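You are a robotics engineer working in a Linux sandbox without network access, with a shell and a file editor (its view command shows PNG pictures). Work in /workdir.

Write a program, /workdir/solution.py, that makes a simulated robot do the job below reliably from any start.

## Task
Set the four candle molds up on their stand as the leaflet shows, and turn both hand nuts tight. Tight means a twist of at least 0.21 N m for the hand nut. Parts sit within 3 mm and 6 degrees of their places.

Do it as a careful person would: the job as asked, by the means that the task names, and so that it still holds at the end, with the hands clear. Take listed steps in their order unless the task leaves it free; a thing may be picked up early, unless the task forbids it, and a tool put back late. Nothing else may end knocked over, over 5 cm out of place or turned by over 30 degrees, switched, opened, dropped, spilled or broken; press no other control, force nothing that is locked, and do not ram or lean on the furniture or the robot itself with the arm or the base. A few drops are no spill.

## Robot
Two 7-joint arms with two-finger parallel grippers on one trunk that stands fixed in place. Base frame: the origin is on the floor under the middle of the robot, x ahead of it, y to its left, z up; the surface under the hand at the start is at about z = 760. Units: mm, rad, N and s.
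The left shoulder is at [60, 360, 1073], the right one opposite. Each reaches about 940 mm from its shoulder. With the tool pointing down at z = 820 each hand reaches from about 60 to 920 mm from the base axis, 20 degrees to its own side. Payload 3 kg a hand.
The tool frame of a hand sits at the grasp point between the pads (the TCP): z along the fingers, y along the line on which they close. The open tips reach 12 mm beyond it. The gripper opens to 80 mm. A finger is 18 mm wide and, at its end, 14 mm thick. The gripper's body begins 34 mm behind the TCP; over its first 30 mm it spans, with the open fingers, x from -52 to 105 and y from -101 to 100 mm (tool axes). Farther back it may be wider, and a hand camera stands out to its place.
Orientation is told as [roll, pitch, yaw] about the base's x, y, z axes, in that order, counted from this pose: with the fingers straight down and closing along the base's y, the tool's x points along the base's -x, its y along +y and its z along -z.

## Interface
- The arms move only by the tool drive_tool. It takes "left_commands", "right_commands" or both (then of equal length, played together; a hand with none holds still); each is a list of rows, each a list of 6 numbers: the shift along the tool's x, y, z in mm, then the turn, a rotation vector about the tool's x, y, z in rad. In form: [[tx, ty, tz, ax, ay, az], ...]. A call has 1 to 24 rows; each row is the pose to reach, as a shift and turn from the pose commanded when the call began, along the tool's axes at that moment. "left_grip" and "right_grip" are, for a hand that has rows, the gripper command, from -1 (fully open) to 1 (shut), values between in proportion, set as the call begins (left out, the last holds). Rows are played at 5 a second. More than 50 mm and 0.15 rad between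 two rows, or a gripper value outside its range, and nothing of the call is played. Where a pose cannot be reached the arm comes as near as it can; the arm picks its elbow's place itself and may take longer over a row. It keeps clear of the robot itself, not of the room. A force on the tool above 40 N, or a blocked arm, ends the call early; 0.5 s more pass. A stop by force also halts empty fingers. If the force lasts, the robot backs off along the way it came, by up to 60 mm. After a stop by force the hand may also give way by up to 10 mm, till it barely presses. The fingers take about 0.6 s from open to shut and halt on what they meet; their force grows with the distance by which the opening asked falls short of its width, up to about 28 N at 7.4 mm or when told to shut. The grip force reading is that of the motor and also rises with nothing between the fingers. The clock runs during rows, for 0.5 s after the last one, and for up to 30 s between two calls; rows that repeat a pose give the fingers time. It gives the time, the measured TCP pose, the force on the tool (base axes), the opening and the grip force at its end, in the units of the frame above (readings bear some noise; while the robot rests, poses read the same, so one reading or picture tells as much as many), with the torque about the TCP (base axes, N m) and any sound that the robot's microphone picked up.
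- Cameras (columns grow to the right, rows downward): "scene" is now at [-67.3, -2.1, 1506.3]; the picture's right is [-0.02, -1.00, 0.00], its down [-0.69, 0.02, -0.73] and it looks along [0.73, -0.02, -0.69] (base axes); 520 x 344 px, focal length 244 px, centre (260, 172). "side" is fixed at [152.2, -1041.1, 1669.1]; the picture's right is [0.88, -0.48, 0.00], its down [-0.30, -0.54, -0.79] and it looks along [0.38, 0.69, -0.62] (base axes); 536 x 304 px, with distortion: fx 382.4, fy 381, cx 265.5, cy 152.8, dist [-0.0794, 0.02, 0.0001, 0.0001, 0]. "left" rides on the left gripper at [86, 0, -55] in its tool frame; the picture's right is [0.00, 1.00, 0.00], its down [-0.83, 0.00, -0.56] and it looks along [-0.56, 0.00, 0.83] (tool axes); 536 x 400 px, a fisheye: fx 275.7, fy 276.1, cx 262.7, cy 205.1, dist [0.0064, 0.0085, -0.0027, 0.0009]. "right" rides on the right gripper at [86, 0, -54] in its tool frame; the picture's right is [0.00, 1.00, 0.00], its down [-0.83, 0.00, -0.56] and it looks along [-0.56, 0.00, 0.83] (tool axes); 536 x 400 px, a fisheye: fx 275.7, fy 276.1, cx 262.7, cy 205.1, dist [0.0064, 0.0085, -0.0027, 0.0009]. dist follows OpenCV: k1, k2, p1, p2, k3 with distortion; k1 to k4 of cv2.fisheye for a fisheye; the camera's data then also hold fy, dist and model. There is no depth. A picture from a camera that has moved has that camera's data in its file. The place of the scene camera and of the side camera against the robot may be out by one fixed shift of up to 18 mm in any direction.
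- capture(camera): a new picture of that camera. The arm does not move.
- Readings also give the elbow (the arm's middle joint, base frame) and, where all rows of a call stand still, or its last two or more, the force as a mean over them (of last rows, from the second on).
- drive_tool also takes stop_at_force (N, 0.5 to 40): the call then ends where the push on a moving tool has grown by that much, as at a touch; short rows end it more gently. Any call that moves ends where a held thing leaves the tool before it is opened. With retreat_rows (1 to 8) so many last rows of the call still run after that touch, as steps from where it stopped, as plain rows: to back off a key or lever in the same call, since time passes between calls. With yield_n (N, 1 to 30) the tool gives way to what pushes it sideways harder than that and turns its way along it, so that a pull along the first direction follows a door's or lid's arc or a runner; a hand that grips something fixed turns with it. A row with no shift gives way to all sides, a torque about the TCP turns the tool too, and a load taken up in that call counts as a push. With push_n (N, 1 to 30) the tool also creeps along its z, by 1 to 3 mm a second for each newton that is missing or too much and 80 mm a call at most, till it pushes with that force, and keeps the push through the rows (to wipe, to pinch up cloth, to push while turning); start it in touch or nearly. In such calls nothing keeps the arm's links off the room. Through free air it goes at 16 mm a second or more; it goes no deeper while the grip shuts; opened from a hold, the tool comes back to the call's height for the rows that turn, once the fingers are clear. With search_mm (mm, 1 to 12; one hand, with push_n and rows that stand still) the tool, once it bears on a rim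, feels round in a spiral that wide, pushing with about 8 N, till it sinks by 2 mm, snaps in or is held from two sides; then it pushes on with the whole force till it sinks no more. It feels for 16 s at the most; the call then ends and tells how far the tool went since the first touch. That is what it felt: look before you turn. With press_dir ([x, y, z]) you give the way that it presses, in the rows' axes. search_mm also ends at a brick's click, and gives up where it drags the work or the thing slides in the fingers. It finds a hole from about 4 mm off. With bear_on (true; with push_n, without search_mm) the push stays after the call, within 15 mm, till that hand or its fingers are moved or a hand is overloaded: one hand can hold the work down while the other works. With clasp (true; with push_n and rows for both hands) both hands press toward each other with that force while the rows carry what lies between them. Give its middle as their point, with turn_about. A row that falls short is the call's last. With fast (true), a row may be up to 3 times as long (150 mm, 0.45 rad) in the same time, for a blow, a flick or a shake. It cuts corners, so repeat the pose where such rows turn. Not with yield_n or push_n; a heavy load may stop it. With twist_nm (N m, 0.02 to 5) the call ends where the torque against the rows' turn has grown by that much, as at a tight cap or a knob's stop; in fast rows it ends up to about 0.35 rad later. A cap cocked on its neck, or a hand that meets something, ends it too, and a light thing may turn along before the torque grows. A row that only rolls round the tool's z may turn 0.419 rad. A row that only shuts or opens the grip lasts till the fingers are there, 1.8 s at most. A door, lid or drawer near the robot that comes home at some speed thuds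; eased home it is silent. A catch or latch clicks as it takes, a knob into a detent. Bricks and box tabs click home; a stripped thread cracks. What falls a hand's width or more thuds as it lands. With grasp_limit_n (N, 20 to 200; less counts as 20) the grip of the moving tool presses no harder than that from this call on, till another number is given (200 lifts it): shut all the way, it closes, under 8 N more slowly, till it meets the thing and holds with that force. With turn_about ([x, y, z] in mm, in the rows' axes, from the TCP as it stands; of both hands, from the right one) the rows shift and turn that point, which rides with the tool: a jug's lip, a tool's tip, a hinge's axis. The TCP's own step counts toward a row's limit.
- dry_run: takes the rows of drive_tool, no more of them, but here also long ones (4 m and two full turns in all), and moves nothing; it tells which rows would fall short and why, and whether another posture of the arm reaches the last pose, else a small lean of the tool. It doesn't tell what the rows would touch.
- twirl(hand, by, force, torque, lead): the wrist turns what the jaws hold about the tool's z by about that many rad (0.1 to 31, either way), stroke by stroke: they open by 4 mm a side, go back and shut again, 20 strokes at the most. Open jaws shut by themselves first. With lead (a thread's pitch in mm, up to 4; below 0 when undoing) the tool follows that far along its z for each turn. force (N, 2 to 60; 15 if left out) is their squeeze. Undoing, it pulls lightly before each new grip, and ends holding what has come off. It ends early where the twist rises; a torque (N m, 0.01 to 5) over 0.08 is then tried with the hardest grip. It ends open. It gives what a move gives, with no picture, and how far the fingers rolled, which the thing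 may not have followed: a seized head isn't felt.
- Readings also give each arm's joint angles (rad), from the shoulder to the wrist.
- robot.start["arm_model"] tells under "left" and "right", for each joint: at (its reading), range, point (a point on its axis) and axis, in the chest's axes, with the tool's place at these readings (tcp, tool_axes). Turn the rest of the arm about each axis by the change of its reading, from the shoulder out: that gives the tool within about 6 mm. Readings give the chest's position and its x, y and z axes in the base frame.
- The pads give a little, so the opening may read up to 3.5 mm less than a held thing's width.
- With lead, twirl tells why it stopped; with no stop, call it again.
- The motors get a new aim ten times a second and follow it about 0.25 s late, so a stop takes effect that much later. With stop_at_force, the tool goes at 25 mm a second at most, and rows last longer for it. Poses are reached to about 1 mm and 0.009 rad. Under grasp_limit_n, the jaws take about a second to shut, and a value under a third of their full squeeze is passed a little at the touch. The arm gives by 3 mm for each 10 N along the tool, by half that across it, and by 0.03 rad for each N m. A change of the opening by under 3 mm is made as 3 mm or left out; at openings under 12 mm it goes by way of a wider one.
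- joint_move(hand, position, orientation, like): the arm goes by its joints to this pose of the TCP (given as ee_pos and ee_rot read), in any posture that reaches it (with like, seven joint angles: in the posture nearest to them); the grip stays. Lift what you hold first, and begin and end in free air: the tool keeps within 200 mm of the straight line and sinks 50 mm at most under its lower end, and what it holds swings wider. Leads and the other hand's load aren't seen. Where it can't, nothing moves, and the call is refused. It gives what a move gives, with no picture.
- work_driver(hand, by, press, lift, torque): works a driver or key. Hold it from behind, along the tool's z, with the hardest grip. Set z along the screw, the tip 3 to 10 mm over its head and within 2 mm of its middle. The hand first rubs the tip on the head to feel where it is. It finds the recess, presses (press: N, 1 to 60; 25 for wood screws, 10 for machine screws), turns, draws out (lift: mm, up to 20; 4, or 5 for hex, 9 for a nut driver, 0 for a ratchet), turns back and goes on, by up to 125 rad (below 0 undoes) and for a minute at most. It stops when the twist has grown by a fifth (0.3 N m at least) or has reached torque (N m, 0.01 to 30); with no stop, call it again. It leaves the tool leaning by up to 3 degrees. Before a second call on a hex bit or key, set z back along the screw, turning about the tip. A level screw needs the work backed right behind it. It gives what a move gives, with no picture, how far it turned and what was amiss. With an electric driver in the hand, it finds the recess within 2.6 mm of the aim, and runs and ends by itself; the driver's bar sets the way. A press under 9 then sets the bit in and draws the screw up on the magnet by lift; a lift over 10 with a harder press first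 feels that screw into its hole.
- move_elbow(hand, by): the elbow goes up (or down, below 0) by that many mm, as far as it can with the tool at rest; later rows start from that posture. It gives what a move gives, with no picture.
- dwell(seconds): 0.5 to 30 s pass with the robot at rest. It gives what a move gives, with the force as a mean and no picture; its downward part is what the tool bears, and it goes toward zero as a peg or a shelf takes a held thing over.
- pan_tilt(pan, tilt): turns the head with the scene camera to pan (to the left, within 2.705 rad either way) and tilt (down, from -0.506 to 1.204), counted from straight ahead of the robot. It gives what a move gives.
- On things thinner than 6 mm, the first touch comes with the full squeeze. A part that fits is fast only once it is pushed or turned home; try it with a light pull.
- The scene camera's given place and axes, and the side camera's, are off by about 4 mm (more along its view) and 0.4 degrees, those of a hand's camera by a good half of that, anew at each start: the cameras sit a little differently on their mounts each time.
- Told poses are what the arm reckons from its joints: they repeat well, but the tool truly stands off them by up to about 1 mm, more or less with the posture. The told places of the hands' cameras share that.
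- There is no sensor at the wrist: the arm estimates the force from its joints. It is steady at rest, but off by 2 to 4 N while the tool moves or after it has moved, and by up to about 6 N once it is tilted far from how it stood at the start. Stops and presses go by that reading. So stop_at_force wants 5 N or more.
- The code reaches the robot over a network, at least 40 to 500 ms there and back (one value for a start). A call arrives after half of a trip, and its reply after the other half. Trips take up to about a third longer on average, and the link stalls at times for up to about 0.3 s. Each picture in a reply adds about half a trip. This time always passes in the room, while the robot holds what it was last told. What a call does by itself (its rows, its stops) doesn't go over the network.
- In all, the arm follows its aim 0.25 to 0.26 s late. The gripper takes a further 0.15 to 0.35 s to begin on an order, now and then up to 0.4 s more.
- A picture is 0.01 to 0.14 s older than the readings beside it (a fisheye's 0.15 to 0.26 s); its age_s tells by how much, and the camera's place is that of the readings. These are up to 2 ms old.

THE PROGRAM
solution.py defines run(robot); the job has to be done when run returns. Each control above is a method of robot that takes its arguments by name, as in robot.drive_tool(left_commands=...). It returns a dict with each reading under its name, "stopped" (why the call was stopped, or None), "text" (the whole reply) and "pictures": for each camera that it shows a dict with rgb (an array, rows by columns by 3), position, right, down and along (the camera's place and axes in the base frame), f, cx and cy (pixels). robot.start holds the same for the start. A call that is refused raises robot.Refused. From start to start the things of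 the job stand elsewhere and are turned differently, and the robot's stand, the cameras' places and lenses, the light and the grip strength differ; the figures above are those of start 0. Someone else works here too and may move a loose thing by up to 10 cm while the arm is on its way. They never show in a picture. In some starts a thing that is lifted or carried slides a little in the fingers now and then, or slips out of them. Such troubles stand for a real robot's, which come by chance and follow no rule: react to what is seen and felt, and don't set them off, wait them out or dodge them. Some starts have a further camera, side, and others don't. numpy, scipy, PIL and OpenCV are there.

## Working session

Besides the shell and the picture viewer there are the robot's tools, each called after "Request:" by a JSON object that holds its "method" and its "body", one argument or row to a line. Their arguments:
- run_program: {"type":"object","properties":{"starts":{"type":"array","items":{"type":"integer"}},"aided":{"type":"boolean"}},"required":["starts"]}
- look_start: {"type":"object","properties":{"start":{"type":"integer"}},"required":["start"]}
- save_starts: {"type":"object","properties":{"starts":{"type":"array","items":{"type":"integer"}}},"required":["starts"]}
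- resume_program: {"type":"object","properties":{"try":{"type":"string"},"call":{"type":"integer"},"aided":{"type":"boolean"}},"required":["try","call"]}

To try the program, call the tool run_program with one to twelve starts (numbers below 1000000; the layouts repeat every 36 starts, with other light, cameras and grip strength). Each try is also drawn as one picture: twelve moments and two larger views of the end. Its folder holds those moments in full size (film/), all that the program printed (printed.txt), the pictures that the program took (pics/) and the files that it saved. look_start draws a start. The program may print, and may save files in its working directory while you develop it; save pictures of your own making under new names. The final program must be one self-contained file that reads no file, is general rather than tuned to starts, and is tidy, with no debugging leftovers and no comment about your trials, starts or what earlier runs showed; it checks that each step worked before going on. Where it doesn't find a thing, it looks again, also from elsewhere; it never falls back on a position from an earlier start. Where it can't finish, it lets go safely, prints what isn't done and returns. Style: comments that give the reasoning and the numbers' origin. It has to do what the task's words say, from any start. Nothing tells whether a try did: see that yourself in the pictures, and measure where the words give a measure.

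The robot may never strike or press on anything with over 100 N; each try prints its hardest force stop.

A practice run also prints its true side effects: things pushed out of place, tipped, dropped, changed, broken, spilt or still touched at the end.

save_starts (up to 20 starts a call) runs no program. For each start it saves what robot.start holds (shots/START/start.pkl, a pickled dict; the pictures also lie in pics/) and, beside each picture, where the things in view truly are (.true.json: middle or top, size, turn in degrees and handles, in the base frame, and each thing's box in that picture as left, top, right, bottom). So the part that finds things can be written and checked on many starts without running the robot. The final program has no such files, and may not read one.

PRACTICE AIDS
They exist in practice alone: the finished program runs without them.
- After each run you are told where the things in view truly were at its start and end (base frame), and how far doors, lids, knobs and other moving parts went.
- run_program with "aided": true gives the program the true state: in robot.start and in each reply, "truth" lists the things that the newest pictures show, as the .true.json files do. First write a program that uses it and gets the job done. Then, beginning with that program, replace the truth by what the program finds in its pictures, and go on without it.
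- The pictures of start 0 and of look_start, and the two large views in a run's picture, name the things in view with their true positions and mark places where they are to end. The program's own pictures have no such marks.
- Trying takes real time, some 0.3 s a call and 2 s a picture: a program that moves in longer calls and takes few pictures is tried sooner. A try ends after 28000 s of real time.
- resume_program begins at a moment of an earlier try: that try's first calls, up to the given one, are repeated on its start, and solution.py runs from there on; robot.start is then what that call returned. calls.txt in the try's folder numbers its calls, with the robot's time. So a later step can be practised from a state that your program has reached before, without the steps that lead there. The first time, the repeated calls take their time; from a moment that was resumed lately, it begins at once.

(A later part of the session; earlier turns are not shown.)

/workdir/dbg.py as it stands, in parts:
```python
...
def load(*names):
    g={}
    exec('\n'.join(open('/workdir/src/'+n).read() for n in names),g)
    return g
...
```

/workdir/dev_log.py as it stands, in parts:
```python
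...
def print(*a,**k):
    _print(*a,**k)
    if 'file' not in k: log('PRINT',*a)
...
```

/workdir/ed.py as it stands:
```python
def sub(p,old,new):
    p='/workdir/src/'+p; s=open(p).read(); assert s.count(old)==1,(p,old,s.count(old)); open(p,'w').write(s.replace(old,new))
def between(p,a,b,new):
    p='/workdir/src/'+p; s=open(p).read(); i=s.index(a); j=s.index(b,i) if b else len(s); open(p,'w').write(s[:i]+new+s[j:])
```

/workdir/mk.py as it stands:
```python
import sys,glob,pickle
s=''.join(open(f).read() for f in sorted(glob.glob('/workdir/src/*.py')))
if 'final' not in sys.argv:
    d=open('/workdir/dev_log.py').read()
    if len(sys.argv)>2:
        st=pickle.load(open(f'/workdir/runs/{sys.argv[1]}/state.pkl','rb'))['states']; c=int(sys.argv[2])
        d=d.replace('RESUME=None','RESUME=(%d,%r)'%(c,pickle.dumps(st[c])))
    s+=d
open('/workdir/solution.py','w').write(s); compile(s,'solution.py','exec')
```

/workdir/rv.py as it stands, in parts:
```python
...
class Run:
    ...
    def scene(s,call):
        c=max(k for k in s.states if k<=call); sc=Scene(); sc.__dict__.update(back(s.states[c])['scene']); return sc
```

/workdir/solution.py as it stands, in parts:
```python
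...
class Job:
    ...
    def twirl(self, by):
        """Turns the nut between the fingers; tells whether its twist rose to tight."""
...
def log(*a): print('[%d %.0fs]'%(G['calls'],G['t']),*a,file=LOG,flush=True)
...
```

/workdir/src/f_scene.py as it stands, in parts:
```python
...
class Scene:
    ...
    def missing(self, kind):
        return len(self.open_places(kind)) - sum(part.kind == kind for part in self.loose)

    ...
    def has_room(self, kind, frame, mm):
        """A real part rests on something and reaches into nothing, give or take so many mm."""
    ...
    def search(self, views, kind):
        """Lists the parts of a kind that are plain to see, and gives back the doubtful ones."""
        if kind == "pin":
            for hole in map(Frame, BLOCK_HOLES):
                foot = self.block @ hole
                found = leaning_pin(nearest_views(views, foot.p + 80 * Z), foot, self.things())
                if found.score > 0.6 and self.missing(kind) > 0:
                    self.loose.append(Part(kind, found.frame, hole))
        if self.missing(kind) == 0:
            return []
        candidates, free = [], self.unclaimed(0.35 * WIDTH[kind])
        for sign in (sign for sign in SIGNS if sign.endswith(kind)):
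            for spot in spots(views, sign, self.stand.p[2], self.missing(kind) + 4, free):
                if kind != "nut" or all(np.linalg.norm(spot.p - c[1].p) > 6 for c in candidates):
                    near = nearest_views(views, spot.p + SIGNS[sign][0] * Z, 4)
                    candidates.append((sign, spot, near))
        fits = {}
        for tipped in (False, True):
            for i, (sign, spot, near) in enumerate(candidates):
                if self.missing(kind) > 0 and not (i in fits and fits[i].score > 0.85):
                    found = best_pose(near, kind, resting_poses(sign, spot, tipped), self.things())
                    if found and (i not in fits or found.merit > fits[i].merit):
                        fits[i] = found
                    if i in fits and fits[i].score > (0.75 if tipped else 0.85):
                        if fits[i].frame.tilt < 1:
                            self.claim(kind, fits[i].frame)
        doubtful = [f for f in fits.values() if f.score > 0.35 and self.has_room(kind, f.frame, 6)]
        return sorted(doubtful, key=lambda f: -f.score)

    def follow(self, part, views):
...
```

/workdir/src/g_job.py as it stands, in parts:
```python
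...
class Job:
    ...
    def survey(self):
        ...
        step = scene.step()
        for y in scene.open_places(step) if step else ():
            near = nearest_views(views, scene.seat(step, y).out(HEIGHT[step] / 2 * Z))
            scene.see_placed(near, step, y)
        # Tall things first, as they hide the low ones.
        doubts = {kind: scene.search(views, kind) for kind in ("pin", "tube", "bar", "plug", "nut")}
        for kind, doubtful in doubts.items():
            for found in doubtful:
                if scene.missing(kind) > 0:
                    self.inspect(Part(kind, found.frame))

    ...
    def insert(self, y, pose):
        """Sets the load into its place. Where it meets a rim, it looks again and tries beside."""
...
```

```bash
cd /workdir && cat > /tmp/e.py <<'EOF'
import sys; sys.path.insert(0,'/workdir')
from ed import *
sub('f_scene.py','''        doubtful = [f for f in fits.values() if f.score > 0.35 and self.has_room(kind, f.frame, 6)]
        return sorted(doubtful, key=lambda f: -f.score)
''','''        return sorted((f for f in fits.values() if f.score > 0.35), key=lambda f: -f.score)
''')
sub('g_job.py','''                if scene.missing(kind) > 0:
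                    self.inspect''','''                if scene.missing(kind) > 0 and scene.has_room(kind, found.frame, 6):
                    self.inspect''')
EOF
python3 /tmp/e.py; ls runs/014_start0; tail -32 runs/014_start0/log.txt | cut -c1-260; tail -12 runs/014_start0/calls.txt | cut -c1-200; ls shots | head -3; python3 -c "
import json,glob
f=sorted(glob.glob('/workdir/shots/0/pics/*.true.json')+glob.glob('/workdir/shots/0/*.true.json'))[0]
for t in json.load(open(f)):
    if 'nut' in str(t) or 'stand' in str(t): print(t)
"
```

```text
calls.txt
film
film.png
log.txt
pics
printed.txt
solution.py
state.pkl
[382 780s]    stand [ 800.2 -160.2  772.6] -0.16 0.91/170
[382 780s]    placed nut 140.0 True [-0.1 -0.1  0.2] 0.90/80 err [-0.5 -0.4  0.3] tilt 0.0/0
[383 783s]    feel 10 False off [ 0.5  0.1 -0.2] gap 42.0 
[384 853s]   stop twirl None ['fingers rolled: 20.944', 'strokes: 7'] [799.1, -20.6, 920.2] [-0.1, -0.1, 0.21]
[385 917s]   stop twirl None ['fingers rolled: 12.706', 'strokes: 6'] [797.9, -20.6, 917.5] [0.21, -0.07, -0.06]
[389 926s]    stand [ 799.1 -160.1  772.7] 0.33 0.94/148
[389 926s]    placed nut 140.0 True [-0.  -0.1 -6.5] 0.82/80 err [ 0.2 -0.3  0.6] tilt 0.0/0
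[389 926s] MOVE turn -140.0 True
[393 935s]    stand [ 798.9 -159.4  772.6] 0.26 0.88/182
[393 935s]    placed nut -140.0 True [0.  0.3 0.6] 0.39/80 err [-0.4  0.9  0.7] tilt 0.0/0
[394 939s]    feel 10 False off [ 0.2  0.2 -0.3] gap 41.6 
[395 1005s]   stop twirl None ['fingers rolled: 18.5', 'strokes: 7'] [799.5, -300.6, 918.7] [-0.09, -0.08, 0.04]
[396 1069s]   stop twirl None ['fingers rolled: 15.708', 'strokes: 6'] [799.4, -300.7, 915.0] [0.13, -0.17, 0.14]
[397 1105s]   stop twirl the twist at the wrist rose to the torque asked for ['fingers rolled: 3.997', 'strokes: 4'] [799.5, -299.1, 913.6] [-0.09, -0.05, 0.07]
[401 1111s]    stand [ 799.1 -159.7  772.7] 0.14 0.87/174
[401 1111s]    placed nut -140.0 True [-0.1  0.2 -6.7] 0.78/80 err [0.3 0.5 1.5] tilt 0.0/0
[401 1111s] MOVE turn 140.0 True
[405 1121s]    stand [ 798.5 -160.2  772.6] 0.18 0.78/165
[405 1121s]    placed nut 140.0 True [-0.1 -0.1 -6.5] 0.69/80 err [-0.  -0.2  0.6] tilt 0.0/0
[406 1124s]    feel 10 False off [0.9 0.1 0.2] gap 42.0 
[407 1157s]   stop twirl the twist at the wrist rose to the torque asked for ['fingers rolled: 7.069', 'strokes: 4'] [796.9, -22.0, 915.0] [0.0, -0.07, 0.17]
[412 1169s]    stand [ 798.6 -160.3  772.6] 0.16 0.85/184
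[412 1169s]    placed nut 140.0 True [-0.  -0.1 -7.2] 0.76/80 err [ 0.1 -0.4  0.9] tilt 0.0/0
[412 1169s] MOVE turn -140.0 True
[416 1179s]    stand [ 799.1 -159.4  772.6] 0.15 0.93/166
[416 1179s]    placed nut -140.0 True [ 0.   0.2 -6.7] 0.81/80 err [0.4 0.7 1.4] tilt 0.0/0
[417 1183s]    feel 10 False off [ 0.1 -0.   0.5] gap 42.5 
[418 1199s]   stop twirl the twist at the wrist rose to the torque asked for ['fingers rolled: 1.1', 'strokes: 3'] [799.4, -301.0, 915.4] [-0.02, 0.1, 0.08]
[422 1206s]    stand [ 799.  -159.7  772.6] 0.05 0.88/179
[422 1206s]    placed nut -140.0 True [ 0.   0.2 -6.7] 0.84/80 err [0.1 0.5 1.5] tilt 0.0/0
[424 1212s] PRINT Done.
[424 1212s] END cpu 71 elbow 357.1 [('bar', 0.0), ('nut', -140.0), ('nut', 140.0), ('pin', -96.0), ('pin', -32.0), ('pin', 32.0), ('pin', 96.0), ('plug', -96.0), ('plug', -32.0), ('plug', 32.0), ('plug', 96.0), ('tube', -96.0), ('tube', -32.0), ('tube', 32.0),
413 1175.7 s drive_tool
414 1177.8 s drive_tool
415 1179.2 s drive_tool
416 1179.5 s capture
417 1182.7 s drive_tool
418 1198.9 s twirl
419 1200.5 s drive_tool
420 1204.8 s drive_tool
421 1206.5 s drive_tool
422 1206.8 s capture
423 1209.2 s drive_tool
424 1212.0 s drive_tool
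0
1
10
```

```bash
cd /workdir && python3 mk.py && cat >> solution.py <<'EOF'

_run=run
def run(robot):
    if robot.start['time']<1: return _run(robot)
    def show(tag,r,pic=False):
        s=''
        if pic:
            T=robot.capture(camera='left')['truth']; s=[{k:v for k,v in t.items() if k in('centre','turn') or k not in('name','size','box','tilt')} for t in T if 'nut' in t['name'] or 'stand' in t['name']]
        log(tag,r['stopped'],r['left_ee_rot'][2],r['right_ee_rot'][2],r[side+'_torque'],r[side+'_contact_force'],r[side+'_finger_gap'],s)
    side='left' if robot.start['left_ee_pos'][2]<1000 else 'right'
    log(robot.start['text']); log(robot.capture(camera=side)['truth'])
    def go(a,**k): return robot.drive_tool(**{side+'_commands':[[0,0,0,0,0,a]]*4},**k)
    go(-0.1)
    for i in range(4): show('free',go(0.025))
    show('shut',go(0,**{side+'_grip':1})); show('shut',go(0))
    for i in range(24):
        r=go(0.015); show('turn',r)
        if i%4==3: log([(t['name'],t.get('centre'),t.get('turn')) for t in robot.capture(camera=side)['truth'] if 'nut' in t['name'] or 'stand' in t['name']])
    show('open',go(0,**{side+'_grip':0}))
    for tq in (0.35,0.5,0.7):
        r=robot.twirl(hand=side,by=1.5,force=20,torque=tq,lead=1.25); log(tq,r['text'])
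        log([(t['name'],t.get('centre'),t.get('turn')) for t in robot.capture(camera=side)['truth'] if 'nut' in t['name'] or 'stand' in t['name']])
EOF
```

```text
(no output)
```

Request:
{"method": "resume_program", "body": {
  "try": "014_start0",
  "call": 418,
  "aided": true
}}

```text
start 0: the program ran to its end; ended at 1332 s after 45 calls; force stops 0; side effects: none; picture: runs/015_start0/film.png
truly, at the start (base frame, mm): mold plug middle [741.0, 36.0, 784.0], turned -178.0 degrees; wick pin middle [860.0, -373.0, 837.0], turned -90.0 degrees; mold tube middle [853.0, 77.0, 812.0], turned 93.0 degrees; mold plug middle [878.0, 184.0, 784.0], turned 102.0 degrees; wick pin middle [858.0, -428.0, 837.0], turned -90.0 degrees; mold tube middle [738.0, 135.0, 812.0], turned -97.0 degrees; mold plug middle [683.0, 43.0, 784.0], turned -7.0 degrees; wick pin middle [812.0, -373.0, 837.0], turned -90.0 degrees; mold tube middle [795.0, 55.0, 812.0], turned -90.0 degrees; mold plug middle [632.0, 195.0, 784.0], turned 77.0 degrees; wick pin middle [811.0, -428.0, 837.0], turned -90.0 degrees; mold tube middle [719.0, 194.0, 812.0], turned 86.0 degrees; clamp bar middle [670.0, -160.0, 789.0], turned -90.0 degrees; hand nut middle [615.0, -369.0, 780.0], turned -125.0 degrees; hand nut middle [689.0, -523.0, 780.0], turned 98.0 degrees; blue project board middle [740.0, -160.0, 780.0], turned -90.0 degrees
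truly, at the end (base frame, mm): mold plug middle [801.0, -64.0, 804.0], turned -128.0 degrees; wick pin middle [802.0, -66.0, 857.0], turned -83.0 degrees; mold tube middle [801.0, -64.0, 846.0], turned -173.0 degrees; mold plug middle [800.0, -129.0, 804.0], turned 164.0 degrees; wick pin middle [803.0, -129.0, 857.0], turned -100.0 degrees; mold tube middle [801.0, -129.0, 846.0], turned 162.0 degrees; mold plug middle [801.0, -192.0, 804.0], turned 15.0 degrees; wick pin middle [801.0, -194.0, 857.0], turned -69.0 degrees; mold tube middle [801.0, -193.0, 846.0], turned -80.0 degrees; mold plug middle [801.0, -257.0, 804.0], turned -75.0 degrees; wick pin middle [802.0, -255.0, 857.0], turned -57.0 degrees; mold tube middle [801.0, -257.0, 846.0], turned -8.0 degrees; clamp bar middle [799.0, -162.0, 891.0], turned -90.0 degrees; hand nut middle [800.0, -21.0, 904.0], turned 62.0 degrees; hand nut middle [800.0, -301.0, 904.0], turned 99.0 degrees; mold stand middle [800.0, -161.0, 841.0], turned -90.0 degrees
```

Request:
{"method": "run_program", "body": {
  "starts": [39,46,69,38,48,71],
  "aided": true
}}

```text
start 39: the program ran to its end; ended at 1140 s after 423 calls; force stops 0; side effects: none; picture: runs/016_start39/film.png
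truly, at the start (base frame, mm): mold plug middle [720.0, 55.0, 784.0], turned -90.0 degrees; wick pin middle [860.0, -373.0, 837.0], turned -90.0 degrees; mold tube middle [871.0, 39.0, 812.0], turned -108.0 degrees; mold plug middle [720.0, 130.0, 784.0], turned -90.0 degrees; wick pin middle [858.0, -428.0, 837.0], turned -90.0 degrees; mold tube middle [859.0, 184.0, 812.0], turned -17.0 degrees; mold plug middle [666.0, 214.0, 781.0], turned 131.0 degrees; wick pin middle [812.0, -373.0, 837.0], turned -90.0 degrees; mold tube middle [777.0, 55.0, 812.0], turned -94.0 degrees; mold plug middle [564.0, 114.0, 780.0], turned -14.0 degrees; wick pin middle [811.0, -428.0, 837.0], turned -90.0 degrees; mold tube middle [779.0, 167.0, 812.0], turned 141.0 degrees; clamp bar middle [670.0, -160.0, 789.0], turned -90.0 degrees; hand nut middle [630.0, -375.0, 780.0], turned -90.0 degrees; hand nut middle [700.0, -445.0, 780.0], turned -90.0 degrees; blue project board middle [740.0, -160.0, 780.0], turned -90.0 degrees
truly, at the end (base frame, mm): mold plug middle [795.0, -191.0, 804.0], turned -170.0 degrees; wick pin middle [797.0, -65.0, 857.0], turned -86.0 degrees; mold tube middle [795.0, -64.0, 846.0], turned 14.0 degrees; mold plug middle [794.0, -255.0, 804.0], turned -134.0 degrees; wick pin middle [797.0, -125.0, 857.0], turned -107.0 degrees; mold tube middle [794.0, -255.0, 846.0], turned -138.0 degrees; mold plug middle [795.0, -64.0, 804.0], turned 53.0 degrees; wick pin middle [797.0, -192.0, 857.0], turned -69.0 degrees; mold tube middle [796.0, -191.0, 846.0], turned -76.0 degrees; mold plug middle [795.0, -127.0, 804.0], turned -131.0 degrees; wick pin middle [796.0, -254.0, 857.0], turned -64.0 degrees; mold tube middle [796.0, -127.0, 846.0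], turned 122.0 degrees; clamp bar middle [795.0, -160.0, 891.0], turned -90.0 degrees; hand nut middle [795.0, -20.0, 904.0], turned 55.0 degrees; hand nut middle [793.0, -300.0, 904.0], turned -165.0 degrees; teal t-shirt middle [691.0, 489.0, 791.0], its own corners (two of the hem, then the upper outer ends) [[659.0, 478.0, 769.0], [685.0, 471.0, 761.0], [749.0, 403.0, 761.0], [664.0, 589.0, 762.0]], the middle of its top edge [735.0, 506.0, 762.0], 21% lying open
Done.

start 46: the program ran to its end; ended at 1070 s after 366 calls; force stops 0; side effects: none; picture: runs/016_start46/film.png
truly, at the start (base frame, mm): mold plug middle [718.0, 19.0, 784.0], turned -102.0 degrees; wick pin middle [860.0, -423.0, 837.0], turned -90.0 degrees; mold tube middle [693.0, 144.0, 812.0], turned -58.0 degrees; mold plug middle [720.0, 80.0, 784.0], turned -90.0 degrees; wick pin middle [858.0, -478.0, 837.0], turned -90.0 degrees; mold tube middle [779.0, 64.0, 812.0], turned -70.0 degrees; mold plug middle [581.0, 32.0, 784.0], turned -120.0 degrees; wick pin middle [812.0, -423.0, 837.0], turned -90.0 degrees; mold tube middle [784.0, -10.0, 812.0], turned -139.0 degrees; mold plug middle [650.0, 9.0, 784.0], turned -19.0 degrees; wick pin middle [811.0, -478.0, 837.0], turned -90.0 degrees; mold tube middle [826.0, 149.0, 812.0], turned 51.0 degrees; clamp bar middle [670.0, -210.0, 789.0], turned -90.0 degrees; hand nut middle [588.0, -416.0, 780.0], turned -100.0 degrees; hand nut middle [669.0, -561.0, 780.0], turned -41.0 degrees; blue project board middle [740.0, -210.0, 780.0], turned -90.0 degrees
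truly, at the end (base frame, mm): mold plug middle [798.0, -307.0, 804.0], turned 108.0 degrees; wick pin middle [796.0, -116.0, 857.0], turned -108.0 degrees; mold tube middle [798.0, -242.0, 846.0], turned -88.0 degrees; mold plug middle [798.0, -114.0, 804.0], turned 60.0 degrees; wick pin middle [798.0, -304.0, 857.0], turned -160.0 degrees; mold tube middle [797.0, -179.0, 846.0], turned -120.0 degrees; mold plug middle [797.0, -178.0, 804.0], turned -179.0 degrees; wick pin middle [798.0, -181.0, 857.0], turned -65.0 degrees; mold tube middle [799.0, -306.0, 846.0], turned -160.0 degrees; mold plug middle [798.0, -242.0, 804.0], turned -8.0 degrees; wick pin middle [797.0, -241.0, 857.0], turned -68.0 degrees; mold tube middle [798.0, -114.0, 846.0], turned 151.0 degrees; clamp bar middle [798.0, -211.0, 891.0], turned -90.0 degrees; hand nut middle [797.0, -70.0, 904.0], turned -148.0 degrees; hand nut middle [798.0, -350.0, 904.0], turned -6.0 degrees; teal t-shirt middle [691.0, 439.0, 791.0], its own corners (two of the hem, then the upper outer ends) [[659.0, 428.0, 769.0], [685.0, 421.0, 761.0], [749.0, 353.0, 761.0], [664.0, 539.0, 762.0]], the middle of its top edge [735.0, 456.0, 762.0], 21% lying open
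truly, parts that move: top right desk drawer slides from 0 (shut) to 297 (open) mm: 0 at the start, 0 to 0 on the way, 0 at the end
Done.

start 69: the program ran to its end; ended at 1177 s after 423 calls; force stops 0; side effects: none; picture: runs/016_start69/film.png
truly, at the start (base frame, mm): mold plug middle [875.0, 54.0, 784.0], turned 101.0 degrees; wick pin middle [860.0, -373.0, 837.0], turned -90.0 degrees; mold tube middle [880.0, 203.0, 812.0], turned 24.0 degrees; mold plug middle [737.0, 192.0, 784.0], turned 132.0 degrees; wick pin middle [858.0, -428.0, 837.0], turned -90.0 degrees; mold tube middle [865.0, 130.0, 812.0], turned -90.0 degrees; mold plug middle [650.0, 140.0, 784.0], turned 140.0 degrees; wick pin middle [812.0, -373.0, 837.0], turned -90.0 degrees; mold tube middle [782.0, 63.0, 812.0], turned -59.0 degrees; mold plug middle [593.0, -16.0, 784.0], turned 4.0 degrees; wick pin middle [811.0, -428.0, 837.0], turned -90.0 degrees; mold tube middle [795.0, 130.0, 812.0], turned -90.0 degrees; clamp bar middle [670.0, -160.0, 789.0], turned -90.0 degrees; hand nut middle [639.0, -406.0, 780.0], turned 177.0 degrees; hand nut middle [700.0, -445.0, 780.0], turned -90.0 degrees; blue project board middle [740.0, -160.0, 780.0], turned -90.0 degrees
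truly, at the end (base frame, mm): mold plug middle [798.0, -65.0, 804.0], turned -168.0 degrees; wick pin middle [800.0, -65.0, 857.0], turned -84.0 degrees; mold tube middle [798.0, -65.0, 846.0], turned 64.0 degrees; mold plug middle [799.0, -256.0, 804.0], turned 60.0 degrees; wick pin middle [800.0, -129.0, 857.0], turned -110.0 degrees; mold tube middle [799.0, -256.0, 846.0], turned 169.0 degrees; mold plug middle [798.0, -192.0, 804.0], turned 109.0 degrees; wick pin middle [798.0, -194.0, 857.0], turned -77.0 degrees; mold tube middle [799.0, -128.0, 846.0], turned 33.0 degrees; mold plug middle [798.0, -128.0, 804.0], turned 34.0 degrees; wick pin middle [799.0, -254.0, 857.0], turned -60.0 degrees; mold tube middle [798.0, -192.0, 846.0], turned -40.0 degrees; clamp bar middle [798.0, -161.0, 891.0], turned -90.0 degrees; hand nut middle [798.0, -20.0, 905.0], turned -5.0 degrees; hand nut middle [797.0, -300.0, 904.0], turned -176.0 degrees; teal t-shirt middle [691.0, 489.0, 791.0], its own corners (two of the hem, then the upper outer ends) [[659.0, 478.0, 769.0], [685.0, 472.0, 761.0], [749.0, 403.0, 761.0], [664.0, 589.0, 762.0]], the middle of its top edge [734.0, 506.0, 762.0], 21% lying open
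Done.

start 38: the program ran to its end; ended at 1023 s after 392 calls; force stops 0; side effects: none; picture: runs/016_start38/film.png
truly, at the start (base frame, mm): mold plug middle [720.0, 55.0, 784.0], turned -90.0 degrees; wick pin middle [860.0, -373.0, 837.0], turned -90.0 degrees; mold tube middle [740.0, 133.0, 812.0], turned -30.0 degrees; mold plug middle [869.0, 194.0, 784.0], turned -104.0 degrees; wick pin middle [858.0, -428.0, 837.0], turned -90.0 degrees; mold tube middle [865.0, 130.0, 812.0], turned -90.0 degrees; mold plug middle [687.0, 200.0, 784.0], turned 166.0 degrees; wick pin middle [812.0, -373.0, 837.0], turned -90.0 degrees; mold tube middle [814.0, 54.0, 812.0], turned 36.0 degrees; mold plug middle [581.0, -43.0, 784.0], turned 59.0 degrees; wick pin middle [811.0, -428.0, 837.0], turned -90.0 degrees; mold tube middle [801.0, 182.0, 812.0], turned -115.0 degrees; clamp bar middle [670.0, -160.0, 789.0], turned -90.0 degrees; hand nut middle [665.0, -376.0, 780.0], turned 28.0 degrees; hand nut middle [692.0, -508.0, 780.0], turned -20.0 degrees; blue project board middle [740.0, -160.0, 780.0], turned -90.0 degrees
truly, at the end (base frame, mm): mold plug middle [798.0, -128.0, 804.0], turned -169.0 degrees; wick pin middle [797.0, -65.0, 857.0], turned -88.0 degrees; mold tube middle [799.0, -255.0, 846.0], turned 50.0 degrees; mold plug middle [797.0, -63.0, 804.0], turned -35.0 degrees; wick pin middle [798.0, -125.0, 857.0], turned -88.0 degrees; mold tube middle [797.0, -62.0, 846.0], turned -11.0 degrees; mold plug middle [799.0, -255.0, 804.0], turned 86.0 degrees; wick pin middle [798.0, -193.0, 857.0], turned -71.0 degrees; mold tube middle [798.0, -190.0, 846.0], turned 56.0 degrees; mold plug middle [798.0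, -191.0, 804.0], turned 39.0 degrees; wick pin middle [799.0, -253.0, 857.0], turned -57.0 degrees; mold tube middle [798.0, -127.0, 846.0], turned -126.0 degrees; clamp bar middle [796.0, -160.0, 891.0], turned -90.0 degrees; hand nut middle [798.0, -299.0, 904.0], turned -33.0 degrees; hand nut middle [797.0, -19.0, 905.0], turned -133.0 degrees; teal t-shirt middle [691.0, 489.0, 791.0], its own corners (two of the hem, then the upper outer ends) [[659.0, 478.0, 769.0], [685.0, 471.0, 761.0], [749.0, 403.0, 761.0], [664.0, 589.0, 762.0]], the middle of its top edge [735.0, 506.0, 762.0], 21% lying open
Done.

start 48: the program ran to its end; ended at 1132 s after 415 calls; force stops 0; side effects: none; picture: runs/016_start48/film.png
truly, at the start (base frame, mm): mold plug middle [720.0, 55.0, 784.0], turned -90.0 degrees; wick pin middle [860.0, -373.0, 837.0], turned -90.0 degrees; mold tube middle [861.0, 71.0, 812.0], turned -55.0 degrees; mold plug middle [795.0, 117.0, 784.0], turned 117.0 degrees; wick pin middle [858.0, -428.0, 837.0], turned -90.0 degrees; mold tube middle [824.0, 200.0, 812.0], turned -105.0 degrees; mold plug middle [597.0, -36.0, 784.0], turned 96.0 degrees; wick pin middle [812.0, -373.0, 837.0], turned -90.0 degrees; mold tube middle [860.0, 135.0, 812.0], turned -108.0 degrees; mold plug middle [628.0, 186.0, 784.0], turned -144.0 degrees; wick pin middle [811.0, -428.0, 837.0], turned -90.0 degrees; mold tube middle [760.0, 193.0, 812.0], turned -88.0 degrees; clamp bar middle [670.0, -160.0, 789.0], turned -90.0 degrees; hand nut middle [604.0, -246.0, 780.0], turned -81.0 degrees; hand nut middle [556.0, -146.0, 775.0], turned -86.0 degrees; blue project board middle [740.0, -160.0, 780.0], turned -90.0 degrees
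truly, at the end (base frame, mm): mold plug middle [801.0, -256.0, 804.0], turned 170.0 degrees; wick pin middle [801.0, -65.0, 857.0], turned -95.0 degrees; mold tube middle [800.0, -63.0, 846.0], turned 43.0 degrees; mold plug middle [800.0, -63.0, 804.0], turned 126.0 degrees; wick pin middle [801.0, -130.0, 857.0], turned -98.0 degrees; mold tube middle [801.0, -128.0, 846.0], turned -85.0 degrees; mold plug middle [801.0, -192.0, 804.0], turned 136.0 degrees; wick pin middle [801.0, -190.0, 857.0], turned -63.0 degrees; mold tube middle [800.0, -256.0, 846.0], turned 170.0 degrees; mold plug middle [801.0, -128.0, 804.0], turned 106.0 degrees; wick pin middle [803.0, -256.0, 857.0], turned -59.0 degrees; mold tube middle [801.0, -192.0, 846.0], turned -119.0 degrees; clamp bar middle [800.0, -160.0, 891.0], turned -90.0 degrees; hand nut middle [799.0, -300.0, 904.0], turned -78.0 degrees; hand nut middle [800.0, -20.0, 904.0], turned -38.0 degrees; teal t-shirt middle [691.0, 489.0, 791.0], its own corners (two of the hem, then the upper outer ends) [[659.0, 478.0, 769.0], [685.0, 471.0, 761.0], [749.0, 403.0, 761.0], [664.0, 589.0, 762.0]], the middle of its top edge [735.0, 506.0, 762.0], 21% lying open
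Done.

start 71: the program ran to its end; ended at 881 s after 416 calls; force stops 0; side effects: none; picture: runs/016_start71/film.png
truly, at the start (base frame, mm): mold plug middle [738.0, 6.0, 784.0], turned -78.0 degrees; wick pin middle [860.0, -423.0, 837.0], turned -90.0 degrees; mold tube middle [745.0, 195.0, 778.0], turned 179.0 degrees; mold plug middle [780.0, 76.0, 784.0], turned -165.0 degrees; wick pin middle [858.0, -478.0, 837.0], turned -90.0 degrees; mold tube middle [874.0, 28.0, 812.0], turned 45.0 degrees; mold plug middle [578.0, -57.0, 784.0], turned -153.0 degrees; wick pin middle [812.0, -423.0, 837.0], turned -90.0 degrees; mold tube middle [869.0, 86.0, 812.0], turned -7.0 degrees; mold plug middle [567.0, 73.0, 781.0], turned -128.0 degrees; wick pin middle [811.0, -478.0, 837.0], turned -90.0 degrees; mold tube middle [811.0, 137.0, 812.0], turned 176.0 degrees; clamp bar middle [670.0, -210.0, 789.0], turned -90.0 degrees; hand nut middle [637.0, -449.0, 780.0], turned 39.0 degrees; hand nut middle [661.0, -552.0, 780.0], turned -151.0 degrees; blue project board middle [740.0, -210.0, 780.0], turned -90.0 degrees
truly, at the end (base frame, mm): mold plug middle [800.0, -243.0, 804.0], turned 172.0 degrees; wick pin middle [801.0, -113.0, 857.0], turned -110.0 degrees; mold tube middle [745.0, 195.0, 778.0], turned 179.0 degrees; mold plug middle [799.0, -307.0, 804.0], turned 126.0 degrees; wick pin middle [797.0, -307.0, 857.0], turned -160.0 degrees; mold tube middle [801.0, -306.0, 847.0], turned 147.0 degrees; mold plug middle [800.0, -179.0, 804.0], turned -172.0 degrees; wick pin middle [800.0, -181.0, 857.0], turned -70.0 degrees; mold tube middle [801.0, -179.0, 846.0], turned 84.0 degrees; mold plug middle [799.0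, -115.0, 804.0], turned 95.0 degrees; wick pin middle [802.0, -241.0, 857.0], turned -71.0 degrees; mold tube middle [801.0, -242.0, 846.0], turned 156.0 degrees; clamp bar middle [670.0, -210.0, 789.0], turned -90.0 degrees; hand nut middle [637.0, -449.0, 780.0], turned 39.0 degrees; hand nut middle [661.0, -552.0, 780.0], turned -151.0 degrees; teal t-shirt middle [691.0, 439.0, 791.0], its own corners (two of the hem, then the upper outer ends) [[659.0, 428.0, 769.0], [685.0, 421.0, 761.0], [749.0, 353.0, 761.0], [664.0, 539.0, 762.0]], the middle of its top edge [735.0, 456.0, 762.0], 21% lying open
Trying again: the left arm did not get to its goal: None
Looking again: the left arm did not get to its goal: None
Looking again: no tube was found that a hand can take to the stand
Looking again: no tube was found that a hand can take to the stand
Looking again: no tube was found that a hand can take to the stand
Looking again: the right arm did not get to its goal: None
Not done: 1 tube(s) not in place, 1 bar(s) not in place, 2 nut(s) not in place, the nuts not tight
```

```bash
cd /workdir; cut -c1-700 runs/015_start0/log.txt | head -130
```

```text
[0 0s] time: 1198.9
left_ee_pos: [657.9, 379.6, 1059.9]
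left_ee_rot: [0.002, 0.0, -1.568]
left_contact_force: [-0.9, -0.1, 0.7]
left_mean force: [-0.83, -0.16, 0.68]
left_torque: [0.04, 0.03, 0.0]
left_finger_gap: 80.1
left_gripper_force: 0.1
left_joint angles: [0.372, 0.175, -0.429, 1.894, 0.082, 1.089, -1.656]
left_elbow: [192.1, 344.8, 1371.1]
right_ee_pos: [799.3, -301.1, 915.5]
right_ee_rot: [0.0, -0.004, -0.272]
right_contact_force: [1.5, 0.7, -2.0]
right_mean force: [1.52, 0.67, -2.08]
right_torque: [-0.02, 0.1, 0.08]
right_finger_gap: 48.0
right_gripper_force: 0.0
right_joint angles: [0.188, 0.775, -0.152, 1.325, 0.12, 1.047, 0.293]
right_elbow: [336.9, -320.0, 1242.1]
chest position: [-0.1, -0.0, 1073.1]
chest axes: [[1.0, 0.0, 0.0], [0.0, 1.0, 0.0], [0.0, 0.0, 1.0]]
head pan, tilt: [-0.023, 0.756]
fingers rolled: 1.1
strokes: 3
stopped: the twist at the wrist rose to the torque asked for
[0 0s] [{'name': 'mold plug', 'centre': [800.0, -64.0, 804.0], 'size': [40.0, 40.0, 25.0], 'yaw': -128.0, 'tilt': 0, 'foot_top_z': [792.0, 817.0]}, {'name': 'wick pin', 'centre': [799.0, -66.0, 857.0], 'size': [13.0, 13.0, 122.0], 'yaw': -84.0, 'tilt': 3, 'foot_top_z': [796.0, 918.0]}, {'name': 'mold tube', 'centre': [800.0, -63.0, 846.0], 'size': [37.0, 36.0, 80.0], 'yaw': -173.0, 'tilt': 0, 'foot_top_z': [806.0, 886.0]}, {'name': 'mold plug', 'centre': [799.0, -129.0, 804.0], 'size': [40.0, 40.0, 25.0], 'yaw': 164.0, 'tilt': 0, 'foot_top_z': [792.0, 817.0]}, {'name': 'wick pin', 'centre': [802.0, -129.0, 857.0], 'size': [13.0, 13.0, 122.0], 'yaw': -100.0, 'tilt': 3, 'foot_top_z': [796.0, 9
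[0 0s] free None -1.568 -0.196 [-0.12, -0.24, 0.04] [-0.9, 1.4, 0.3] 48.0 
[0 0s] free None -1.568 -0.222 [0.18, -0.12, -0.03] [-0.5, -1.1, 0.6] 48.0 
[0 0s] free None -1.568 -0.246 [0.02, -0.04, 0.05] [0.9, 0.1, -0.1] 48.0 
[0 0s] free None -1.568 -0.269 [-0.11, 0.09, 0.04] [1.8, 0.8, -1.1] 48.0 
[0 0s] shut None -1.568 -0.267 [-0.02, 0.04, 0.33] [1.6, 0.5, -1.1] 29.7 
[0 0s] shut None -1.568 -0.267 [0.19, -0.09, 0.34] [1.8, 0.2, -1.3] 29.7 
[0 0s] turn None -1.568 -0.274 [-0.09, 0.05, 0.48] [1.1, 0.5, -0.9] 29.7 
[0 0s] turn None -1.568 -0.291 [0.2, 0.01, 0.31] [1.4, -1.0, -1.7] 29.7 
[0 0s] turn None -1.568 -0.309 [0.37, -0.14, 0.26] [0.2, -1.9, -1.2] 29.9 
[0 0s] turn None -1.568 -0.325 [0.05, -0.11, 0.4] [0.9, -0.5, -1.0] 29.9 
[0 0s] [('hand nut', [799.0, -20.0, 904.0], None), ('hand nut', [799.0, -300.0, 904.0], None), ('mold stand', [799.0, -160.0, 841.0], None)]
[0 0s] turn None -1.568 -0.337 [0.21, -0.17, 0.44] [0.5, -0.4, -1.1] 29.9 
[0 0s] turn None -1.568 -0.356 [0.08, -0.02, 0.48] [1.2, -0.2, -1.4] 30.1 
[0 0s] turn None -1.568 -0.367 [0.2, -0.02, 0.32] [0.5, -0.4, -1.0] 30.1 
[0 0s] turn None -1.568 -0.386 [0.2, -0.15, 0.31] [1.4, -0.4, -0.1] 30.4 
[0 0s] [('hand nut', [799.0, -20.0, 904.0], None), ('hand nut', [799.0, -300.0, 904.0], None), ('mold stand', [799.0, -160.0, 841.0], None)]
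[0 0s] turn None -1.568 -0.396 [-0.08, 0.0, 0.36] [0.6, 0.3, 0.3] 30.4 
[0 0s] turn None -1.568 -0.413 [0.35, -0.11, 0.31] [0.4, -2.3, -1.0] 30.6 
[0 0s] turn None -1.568 -0.426 [0.41, -0.09, 0.35] [0.1, -2.1, -0.9] 30.6 
[0 0s] turn None -1.568 -0.445 [0.25, -0.1, 0.24] [-0.6, -1.7, 1.1] 30.6 
[0 0s] [('hand nut', [799.0, -20.0, 904.0], None), ('hand nut', [799.0, -300.0, 904.0], None), ('mold stand', [799.0, -160.0, 841.0], None)]
[0 0s] turn None -1.568 -0.457 [0.27, -0.14, 0.24] [-0.2, -1.4, 0.7] 30.8 
[0 0s] turn None -1.568 -0.471 [0.28, -0.18, 0.22] [-1.6, -1.2, 0.0] 30.8 
[0 0s] turn None -1.568 -0.494 [0.1, -0.08, 0.37] [1.4, -0.4, -0.8] 30.8 
[0 0s] turn None -1.568 -0.504 [0.0, -0.07, 0.22] [-1.0, -0.6, 0.4] 30.8 
[0 0s] [('hand nut', [799.0, -20.0, 904.0], None), ('hand nut', [799.0, -300.0, 904.0], None), ('mold stand', [799.0, -160.0, 841.0], None)]
[0 0s] turn None -1.568 -0.518 [0.16, -0.06, 0.34] [1.5, -0.5, -0.3] 30.8 
[0 0s] turn None -1.568 -0.534 [0.21, -0.14, 0.34] [0.9, -0.7, -0.2] 31.0 
[0 0s] turn None -1.568 -0.55 [-0.02, -0.06, 0.41] [0.7, 0.2, -0.6] 31.0 
[0 0s] turn None -1.568 -0.565 [0.07, -0.12, 0.31] [0.4, -0.1, 0.0] 31.0 
[0 0s] [('hand nut', [799.0, -20.0, 904.0], None), ('hand nut', [799.0, -300.0, 904.0], None), ('mold stand', [799.0, -160.0, 841.0], None)]
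[0 0s] turn None -1.568 -0.583 [0.1, -0.02, 0.27] [0.8, -0.1, 0.5] 31.0 
[0 0s] turn None -1.568 -0.595 [0.04, -0.06, 0.22] [0.1, -1.1, 1.1] 31.0 
[0 0s] turn None -1.568 -0.614 [-0.06, -0.19, 0.44] [0.0, 0.8, 0.9] 31.0 
[0 0s] turn None -1.568 -0.627 [0.14, -0.19, 0.23] [-0.7, -0.2, 1.5] 31.0 
[0 0s] [('hand nut', [799.0, -20.0, 904.0], None), ('hand nut', [799.0, -300.0, 904.0], None), ('mold stand', [799.0, -160.0, 841.0], None)]
[0 0s] open None -1.568 -0.635 [0.12, -0.13, 0.07] [0.1, 0.0, 1.3] 40.0 
[0 0s] 0.35 time: 1289.7
left_ee_pos: [657.9, 379.7, 1059.9]
left_ee_rot: [0.002, 0.0, -1.568]
left_contact_force: [-1.2, 0.3, 0.7]
left_mean force: [-1.14, 0.2, 0.79]
left_torque: [0.06, 0.02, 0.01]
left_finger_gap: 80.1
left_gripper_force: 0.1
left_joint angles: [0.372, 0.175, -0.429, 1.894, 0.082, 1.089, -1.656]
left_elbow: [192.1, 344.8, 1371.1]
right_ee_pos: [799.6, -301.1, 916.0]
right_ee_rot: [0.0, -0.002, -1.34]
right_contact_force: [-0.1, 1.3, -1.3]
right_mean force: [-0.04, 1.33, -1.18]
right_torque: [-0.07, -0.08, 0.02]
right_finger_gap: 48.4
right_gripper_force: 0.1
right_joint angles: [0.298, 0.798, -0.309, 1.312, 0.25, 1.068, 1.299]
right_elbow: [336.0, -301.0, 1237.9]
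chest position: [-0.1, -0.0, 1073.1]
chest axes: [[1.0, 0.0, 0.0], [0.0, 1.0, 0.0], [0.0, 0.0, 1.0]]
head pan, tilt: [-0.023, 0.756]
fingers rolled: 1.501
strokes: 4
[0 0s] [('hand nut', [799.0, -21.0, 904.0], None), ('hand nut', [800.0, -301.0, 904.0], None), ('mold stand', [799.0, -161.0, 841.0], None)]
[0 0s] 0.5 time: 1306.9
left_ee_pos: [657.9, 379.7, 1059.9]
left_ee_rot: [0.002, 0.0, -1.568]
left_contact_force: [-1.3, 0.4, 0.9]
left_mean force: [-1.25, 0.4, 0.94]
left_torque: [0.08, 0.03, -0.02]
left_finger_gap: 80.1
left_gripper_force: 0.1
left_joint angles: [0.372, 0.175, -0.429, 1.894, 0.082, 1.089, -1.656]
left_elbow: [192.1, 344.8, 1371.1]
right_ee_pos: [800.8, -299.9, 916.0]
right_ee_rot: [0.0, -0.002, -1.79]
right_contact_force: [-0.3, -0.5, 0.2]
right_mean force: [-0.22, -0.3, 0.25]
right_torque: [0.06, -0.2, 0.14]
right_finger_gap: 48.4
right_gripper_force: 0.1
right_joint angles: [0.34, 0.813, -0.37, 1.3, 0.298, 1.082, 1.728]
right_elbow: [335.9, -293.8, 1233.9]
chest position: [-0.1, -0.0, 1073.1]
chest axes: [[1.0, 0.0, 0.0], [0.0, 1.0, 0.0], [0.0, 0.0, 1.0]]
head pan, tilt: [-0.023, 0.756]
fingers rolled: 1.501
strokes: 2
[0 0s] [('hand nut', [799.0, -21.0, 904.0], None), ('hand nut', [800.0, -301.0, 904.0], None), ('mold stand', [800.0, -161.0, 841.0], None)]
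[0 0s] 0.7 time: 1331.3
left_ee_pos: [657.9, 379.6, 1059.9]
left_ee_rot: [0.002, 0.0, -1.568]
left_contact_force: [-1.0, 0.3, 1.1]
left_mean force: [-1.12, 0.28, 1.13]
left_torque: [0.05, 0.05, -0.01]
left_finger_gap: 80.1
left_gripper_force: 0.1
left_joint angles: [0.372, 0.175, -0.428, 1.894, 0.082, 1.089, -1.656]
left_elbow: [192.1, 344.8, 1371.1]
right_ee_pos: [799.9, -302.0, 916.1]
right_ee_rot: [0.0, -0.005, -1.201]
right_contact_force: [-0.5, 0.6, -0.6]
right_mean force: [-1.12, 1.34, -0.56]
right_torque: [-0.03, -0.06, 0.05]
right_finger_gap: 45.8
right_gripper_force: 0.1
```

```bash
cd /workdir && grep -n "MOVE\|PRINT\|SURVEY\|inspect\|stop \|SOUND" runs/016_start71/log.txt | cut -c1-330
```

```text
7:[36 91s]  inspect tube [743.7 193.4 778.9] 88 0.91/201
8:[45 115s]  inspect plug [566.8  71.3 783.6] 41 0.77/260
9:[45 115s] SURVEY board [ 739.3 -211.9  760.8] block [ 834.4 -452.9  774.2] pin(810,-478,839|2) pin(810,-424,839|2) pin(857,-478,839|2) pin(859,-423,839|1) tube(809,135,812|0) tube(867,84,812|0) tube(872,26,813|0) bar(669,-210,791|0) plug(736,4,785|0) plug(778,74,785|0) plug(577,-58,786|0) nut(636,-449,782|0) nut(660,-552,782|0
10:[45 115s] MOVE plug right [577.7 -58.3 787. ] -> 32.0 cost 2.0 yaw 80->60 lean -0
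23:[64 157s] MOVE plug right [736.8   4.2 785.8] -> -32.0 cost 0.9 yaw 160->50 lean -0
35:[81 191s] MOVE plug right [778.6  74.  785.4] -> -96.0 cost 4.9 yaw -150->140 lean -22
47:[99 225s] MOVE plug right [565.8  72.  783.4] -> 96.0 cost 4.5 yaw -1->-130 lean -37
61:[120 264s] MOVE pin right [ 811.  -424.2  839.2] -> 32.0 cost 0.7 yaw 40->60 lean 0
75:[138 301s] MOVE pin right [ 810.5 -478.5  839.1] -> -32.0 cost 1.0 yaw 30->50 lean 0
90:[156 332s] MOVE pin right [ 857.4 -478.2  839. ] -> -96.0 cost 2.3 yaw 130->60 lean -7
104:[173 363s] MOVE pin right [ 859.5 -423.7  839.1] -> 96.0 cost 2.6 yaw 140->120 lean -15
119:[191 393s] MOVE tube right [809.6 135.1 812.7] -> -32.0 cost 10.3 yaw -160->180 lean -45
136:[212 434s] MOVE tube left [867.6  84.2 812.7] -> 32.0 cost 26.1 yaw 110->170 lean -68
141:[226 467s] PRINT Trying again: the left arm did not get to its goal: None
142:[227 468s] PRINT Looking again: the left arm did not get to its goal: None
147:[268 559s]  inspect tube [743.8 193.6 778.9] 88 0.93/201
148:[268 559s] SURVEY board [ 739.3 -211.9  760.8] block [ 834.5 -452.7  774.8] tube(634,81,814|0) tube(872,26,813|0) bar(669,-210,790|0) nut(660,-552,782|0) nut(636,-449,782|0) tube(744,193,779|89) missing {}
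149:[268 559s] MOVE tube right [635.   81.7 814.1] -> 32.0 cost 4.2 yaw 170->120 lean -22
165:[289 604s] MOVE tube left [872.6  26.2 813.3] -> [694.4  81.3 853.8] cost 13.0 yaw 150->-80 lean -30
171:[305 642s] MOVE tube right [693.8  83.7 814.6] -> -96.0 cost 5.2 yaw 80->50 lean -0
188:[328 686s] PRINT Looking again: no tube was found that a hand can take to the stand
190:[363 764s]  inspect tube [743.7 193.7 778.5] 88 0.90/201
191:[363 764s] SURVEY board [ 739.3 -211.9  760.8] block [ 834.5 -452.7  774.8] bar(669,-210,790|0) nut(660,-552,783|0) nut(636,-449,782|0) tube(744,193,779|90) missing {}
192:[363 764s] PRINT Looking again: no tube was found that a hand can take to the stand
194:[399 844s]  inspect tube [743.8 193.4 778.9] 88 0.92/202
195:[399 844s] SURVEY board [ 739.3 -211.9  760.8] block [ 834.5 -452.7  774.8] bar(669,-210,791|0) nut(660,-552,782|0) nut(636,-449,782|0) tube(744,193,779|90) missing {}
196:[399 844s] PRINT Looking again: no tube was found that a hand can take to the stand
197:[414 876s] PRINT Looking again: the right arm did not get to its goal: None
198:[416 880s] PRINT Not done: 1 tube(s) not in place, 1 bar(s) not in place, 2 nut(s) not in place, the nuts not tight
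```

```bash
cd /workdir && grep -o "'name': 'hand nut'[^}]*" runs/015_start0/log.txt; tail -5 runs/015_start0/log.txt | cut -c1-200; for s in 39 46 69 38 48; do echo == $s; grep "MOVE turn\|stop twirl\|SOUND" runs/016_start$s/log.txt | sed 's/the twist at the wrist rose to the torque asked for/TORQUE/; s/fingers rolled//' | cut -c1-140; done
```

```text
'name': 'hand nut', 'centre': [799.0, -20.0, 904.0], 'size': [32.0, 32.0, 17.0], 'yaw': 62.0, 'tilt': 0, 'foot_top_z': [896.0, 913.0]
'name': 'hand nut', 'centre': [799.0, -300.0, 904.0], 'size': [32.0, 32.0, 17.0], 'yaw': 102.0, 'tilt': 0, 'foot_top_z': [896.0, 913.0]
chest axes: [[1.0, 0.0, 0.0], [0.0, 1.0, 0.0], [0.0, 0.0, 1.0]]
head pan, tilt: [-0.023, 0.756]
fingers rolled: 1.501
strokes: 2
[0 0s] [('hand nut', [800.0, -21.0, 904.0], None), ('hand nut', [800.0, -301.0, 904.0], None), ('mold stand', [800.0, -161.0, 841.0], None)]
== 39
[365 700s] MOVE turn 140.0 False
[370 772s]   stop twirl None [': 20.944', 'strokes: 7'] [797.4, -20.1, 924.7] [-0.12, -0.24, 0.1]
[371 811s]   stop twirl the grip shut on nothing [': 5.428', 'strokes: 3'] [795.8, -21.9, 929.5] [-0.01, -0.05, 0.29]
[378 857s]   stop twirl None [': 10.647', 'strokes: 4'] [794.5, -19.6, 915.2] [0.09, -0.2, -0.01]
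[383 870s] MOVE turn -140.0 True
[389 946s]   stop twirl None [': 18.5', 'strokes: 7'] [796.0, -299.3, 918.4] [-0.14, 0.0, 0.01]
[390 1008s]   stop twirl None [': 15.708', 'strokes: 6'] [794.3, -299.8, 915.6] [0.0, -0.13, 0.02]
[391 1045s]   stop twirl it turns too hard, or the strokes slip, at about 0.27 N m [': 3.648', 'strokes: 4', 'stopped: it turns too hard, or
[397 1066s]   stop twirl TORQUE [': 0.017', 'strokes: 2'] [793.8, -299.1, 913.5] [0.04, 0.07, 0.09]
[401 1071s] MOVE turn 140.0 True
[407 1098s]   stop twirl TORQUE [': 0.646', 'strokes: 2'] [794.7, -19.9, 914.7] [0.08, -0.13, 0.12]
[411 1104s] MOVE turn -140.0 True
[417 1129s]   stop twirl TORQUE [': 0.017', 'strokes: 2'] [794.0, -299.6, 913.9] [-0.09, -0.05, 0.17]
== 46
[324 624s] MOVE turn 140.0 False
[329 698s]   stop twirl None [': 18.326', 'strokes: 7'] [798.8, -69.6, 920.0] [-0.1, -0.03, -0.06]
[330 763s]   stop twirl None [': 15.708', 'strokes: 6'] [798.4, -69.0, 917.9] [0.04, 0.03, 0.05]
[331 788s]   stop twirl None [': 2.286', 'strokes: 3'] [796.7, -70.0, 916.9] [0.23, -0.1, -0.1]
[335 795s] MOVE turn -140.0 True
[340 871s]   stop twirl None [': 18.5', 'strokes: 7'] [799.3, -349.9, 920.4] [-0.12, 0.07, 0.0]
[341 936s]   stop twirl None [': 15.708', 'strokes: 6'] [798.5, -350.6, 918.9] [0.01, -0.01, 0.05]
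[342 963s]   stop twirl TORQUE [': 3.386', 'strokes: 3'] [798.3, -350.7, 919.0] [-0.07, 0.16, 0.05]
[346 971s] MOVE turn 140.0 True
[351 1014s]   stop twirl TORQUE [': 2.618', 'strokes: 5'] [797.1, -70.4, 915.3] [-0.04, 0.12, -0.02]
[355 1021s] MOVE turn -140.0 True
[360 1059s]   stop twirl TORQUE [': 2.862', 'strokes: 4'] [797.6, -350.3, 914.1] [0.02, -0.25, 0.03]
== 69
[371 680s] MOVE turn 140.0 False
[376 755s]   stop twirl None [': 20.944', 'strokes: 7'] [799.0, -18.8, 920.3] [0.05, 0.18, 0.04]
[377 819s]   stop twirl None [': 14.207', 'strokes: 6'] [797.6, -19.5, 921.0] [-0.08, 0.31, -0.1]
[382 830s] MOVE turn -140.0 True
[388 907s]   stop twirl None [': 18.5', 'strokes: 7'] [800.0, -299.3, 918.7] [-0.15, 0.08, -0.06]
[389 970s]   stop twirl None [': 15.708', 'strokes: 6'] [798.8, -298.8, 916.4] [0.12, 0.28, 0.03]
[390 1008s]   stop twirl it turns too hard, or the strokes slip, at about 0.27 N m [': 3.927', 'strokes: 4', 'stopped: it turns too hard, or
[396 1046s]   stop twirl TORQUE [': 3.787', 'strokes: 4'] [798.0, -298.8, 914.1] [0.16, 0.19, -0.02]
[400 1052s] MOVE turn 140.0 True
[406 1096s]   stop twirl TORQUE [': 5.794', 'strokes: 4'] [797.1, -20.3, 915.3] [0.21, 0.2, -0.1]
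[411 1107s] MOVE turn -140.0 True
[417 1166s]   stop twirl TORQUE [': 3.473', 'strokes: 6'] [797.7, -299.4, 914.3] [0.02, 0.15, -0.09]
== 38
[347 630s] MOVE turn 140.0 False
[352 702s]   stop twirl None [': 20.944', 'strokes: 7'] [796.7, -20.2, 919.1] [0.24, 0.02, 0.12]
[353 762s]   stop twirl None [': 12.985', 'strokes: 6'] [796.1, -20.1, 915.6] [0.11, 0.01, -0.04]
[358 771s] MOVE turn -140.0 True
[364 846s]   stop twirl None [': 18.5', 'strokes: 7'] [799.7, -299.7, 916.9] [-0.16, -0.13, 0.1]
[365 908s]   stop twirl None [': 15.708', 'strokes: 6'] [799.8, -299.1, 914.1] [-0.11, 0.02, -0.02]
[366 944s]   stop twirl TORQUE [': 3.997', 'strokes: 4'] [798.5, -299.8, 912.6] [0.05, 0.08, 0.03]
[370 949s] MOVE turn 140.0 True
[376 978s]   stop twirl TORQUE [': 2.723', 'strokes: 3'] [796.4, -21.1, 914.8] [0.04, 0.0, 0.11]
[380 986s] MOVE turn -140.0 True
[386 1012s]   stop twirl TORQUE [': 0.035', 'strokes: 2'] [799.2, -299.1, 913.4] [0.08, -0.17, 0.03]
== 48
[371 736s] MOVE turn 140.0 False
[376 809s]   stop twirl None [': 20.769', 'strokes: 7'] [799.1, -19.4, 925.0] [0.02, 0.05, 0.03]
[377 869s]   stop twirl None [': 13.02', 'strokes: 6'] [798.2, -19.7, 923.7] [0.13, -0.12, -0.05]
[381 877s] MOVE turn -140.0 True
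[386 951s]   stop twirl None [': 18.5', 'strokes: 7'] [799.5, -300.3, 920.6] [0.08, -0.05, 0.09]
[387 1014s]   stop twirl None [': 15.708', 'strokes: 6'] [799.5, -300.4, 917.9] [0.05, 0.04, -0.08]
[388 1049s]   stop twirl TORQUE [': 3.7', 'strokes: 4'] [799.4, -300.6, 917.1] [0.16, 0.04, -0.01]
[392 1054s] MOVE turn 140.0 True
[398 1084s]   stop twirl TORQUE [': 3.718', 'strokes: 3'] [797.8, -20.7, 917.6] [0.07, 0.25, 0.01]
[403 1095s] MOVE turn -140.0 True
[409 1120s]   stop twirl TORQUE [': 0.192', 'strokes: 2'] [799.7, -299.6, 917.0] [0.22, -0.07, 0.05]
```

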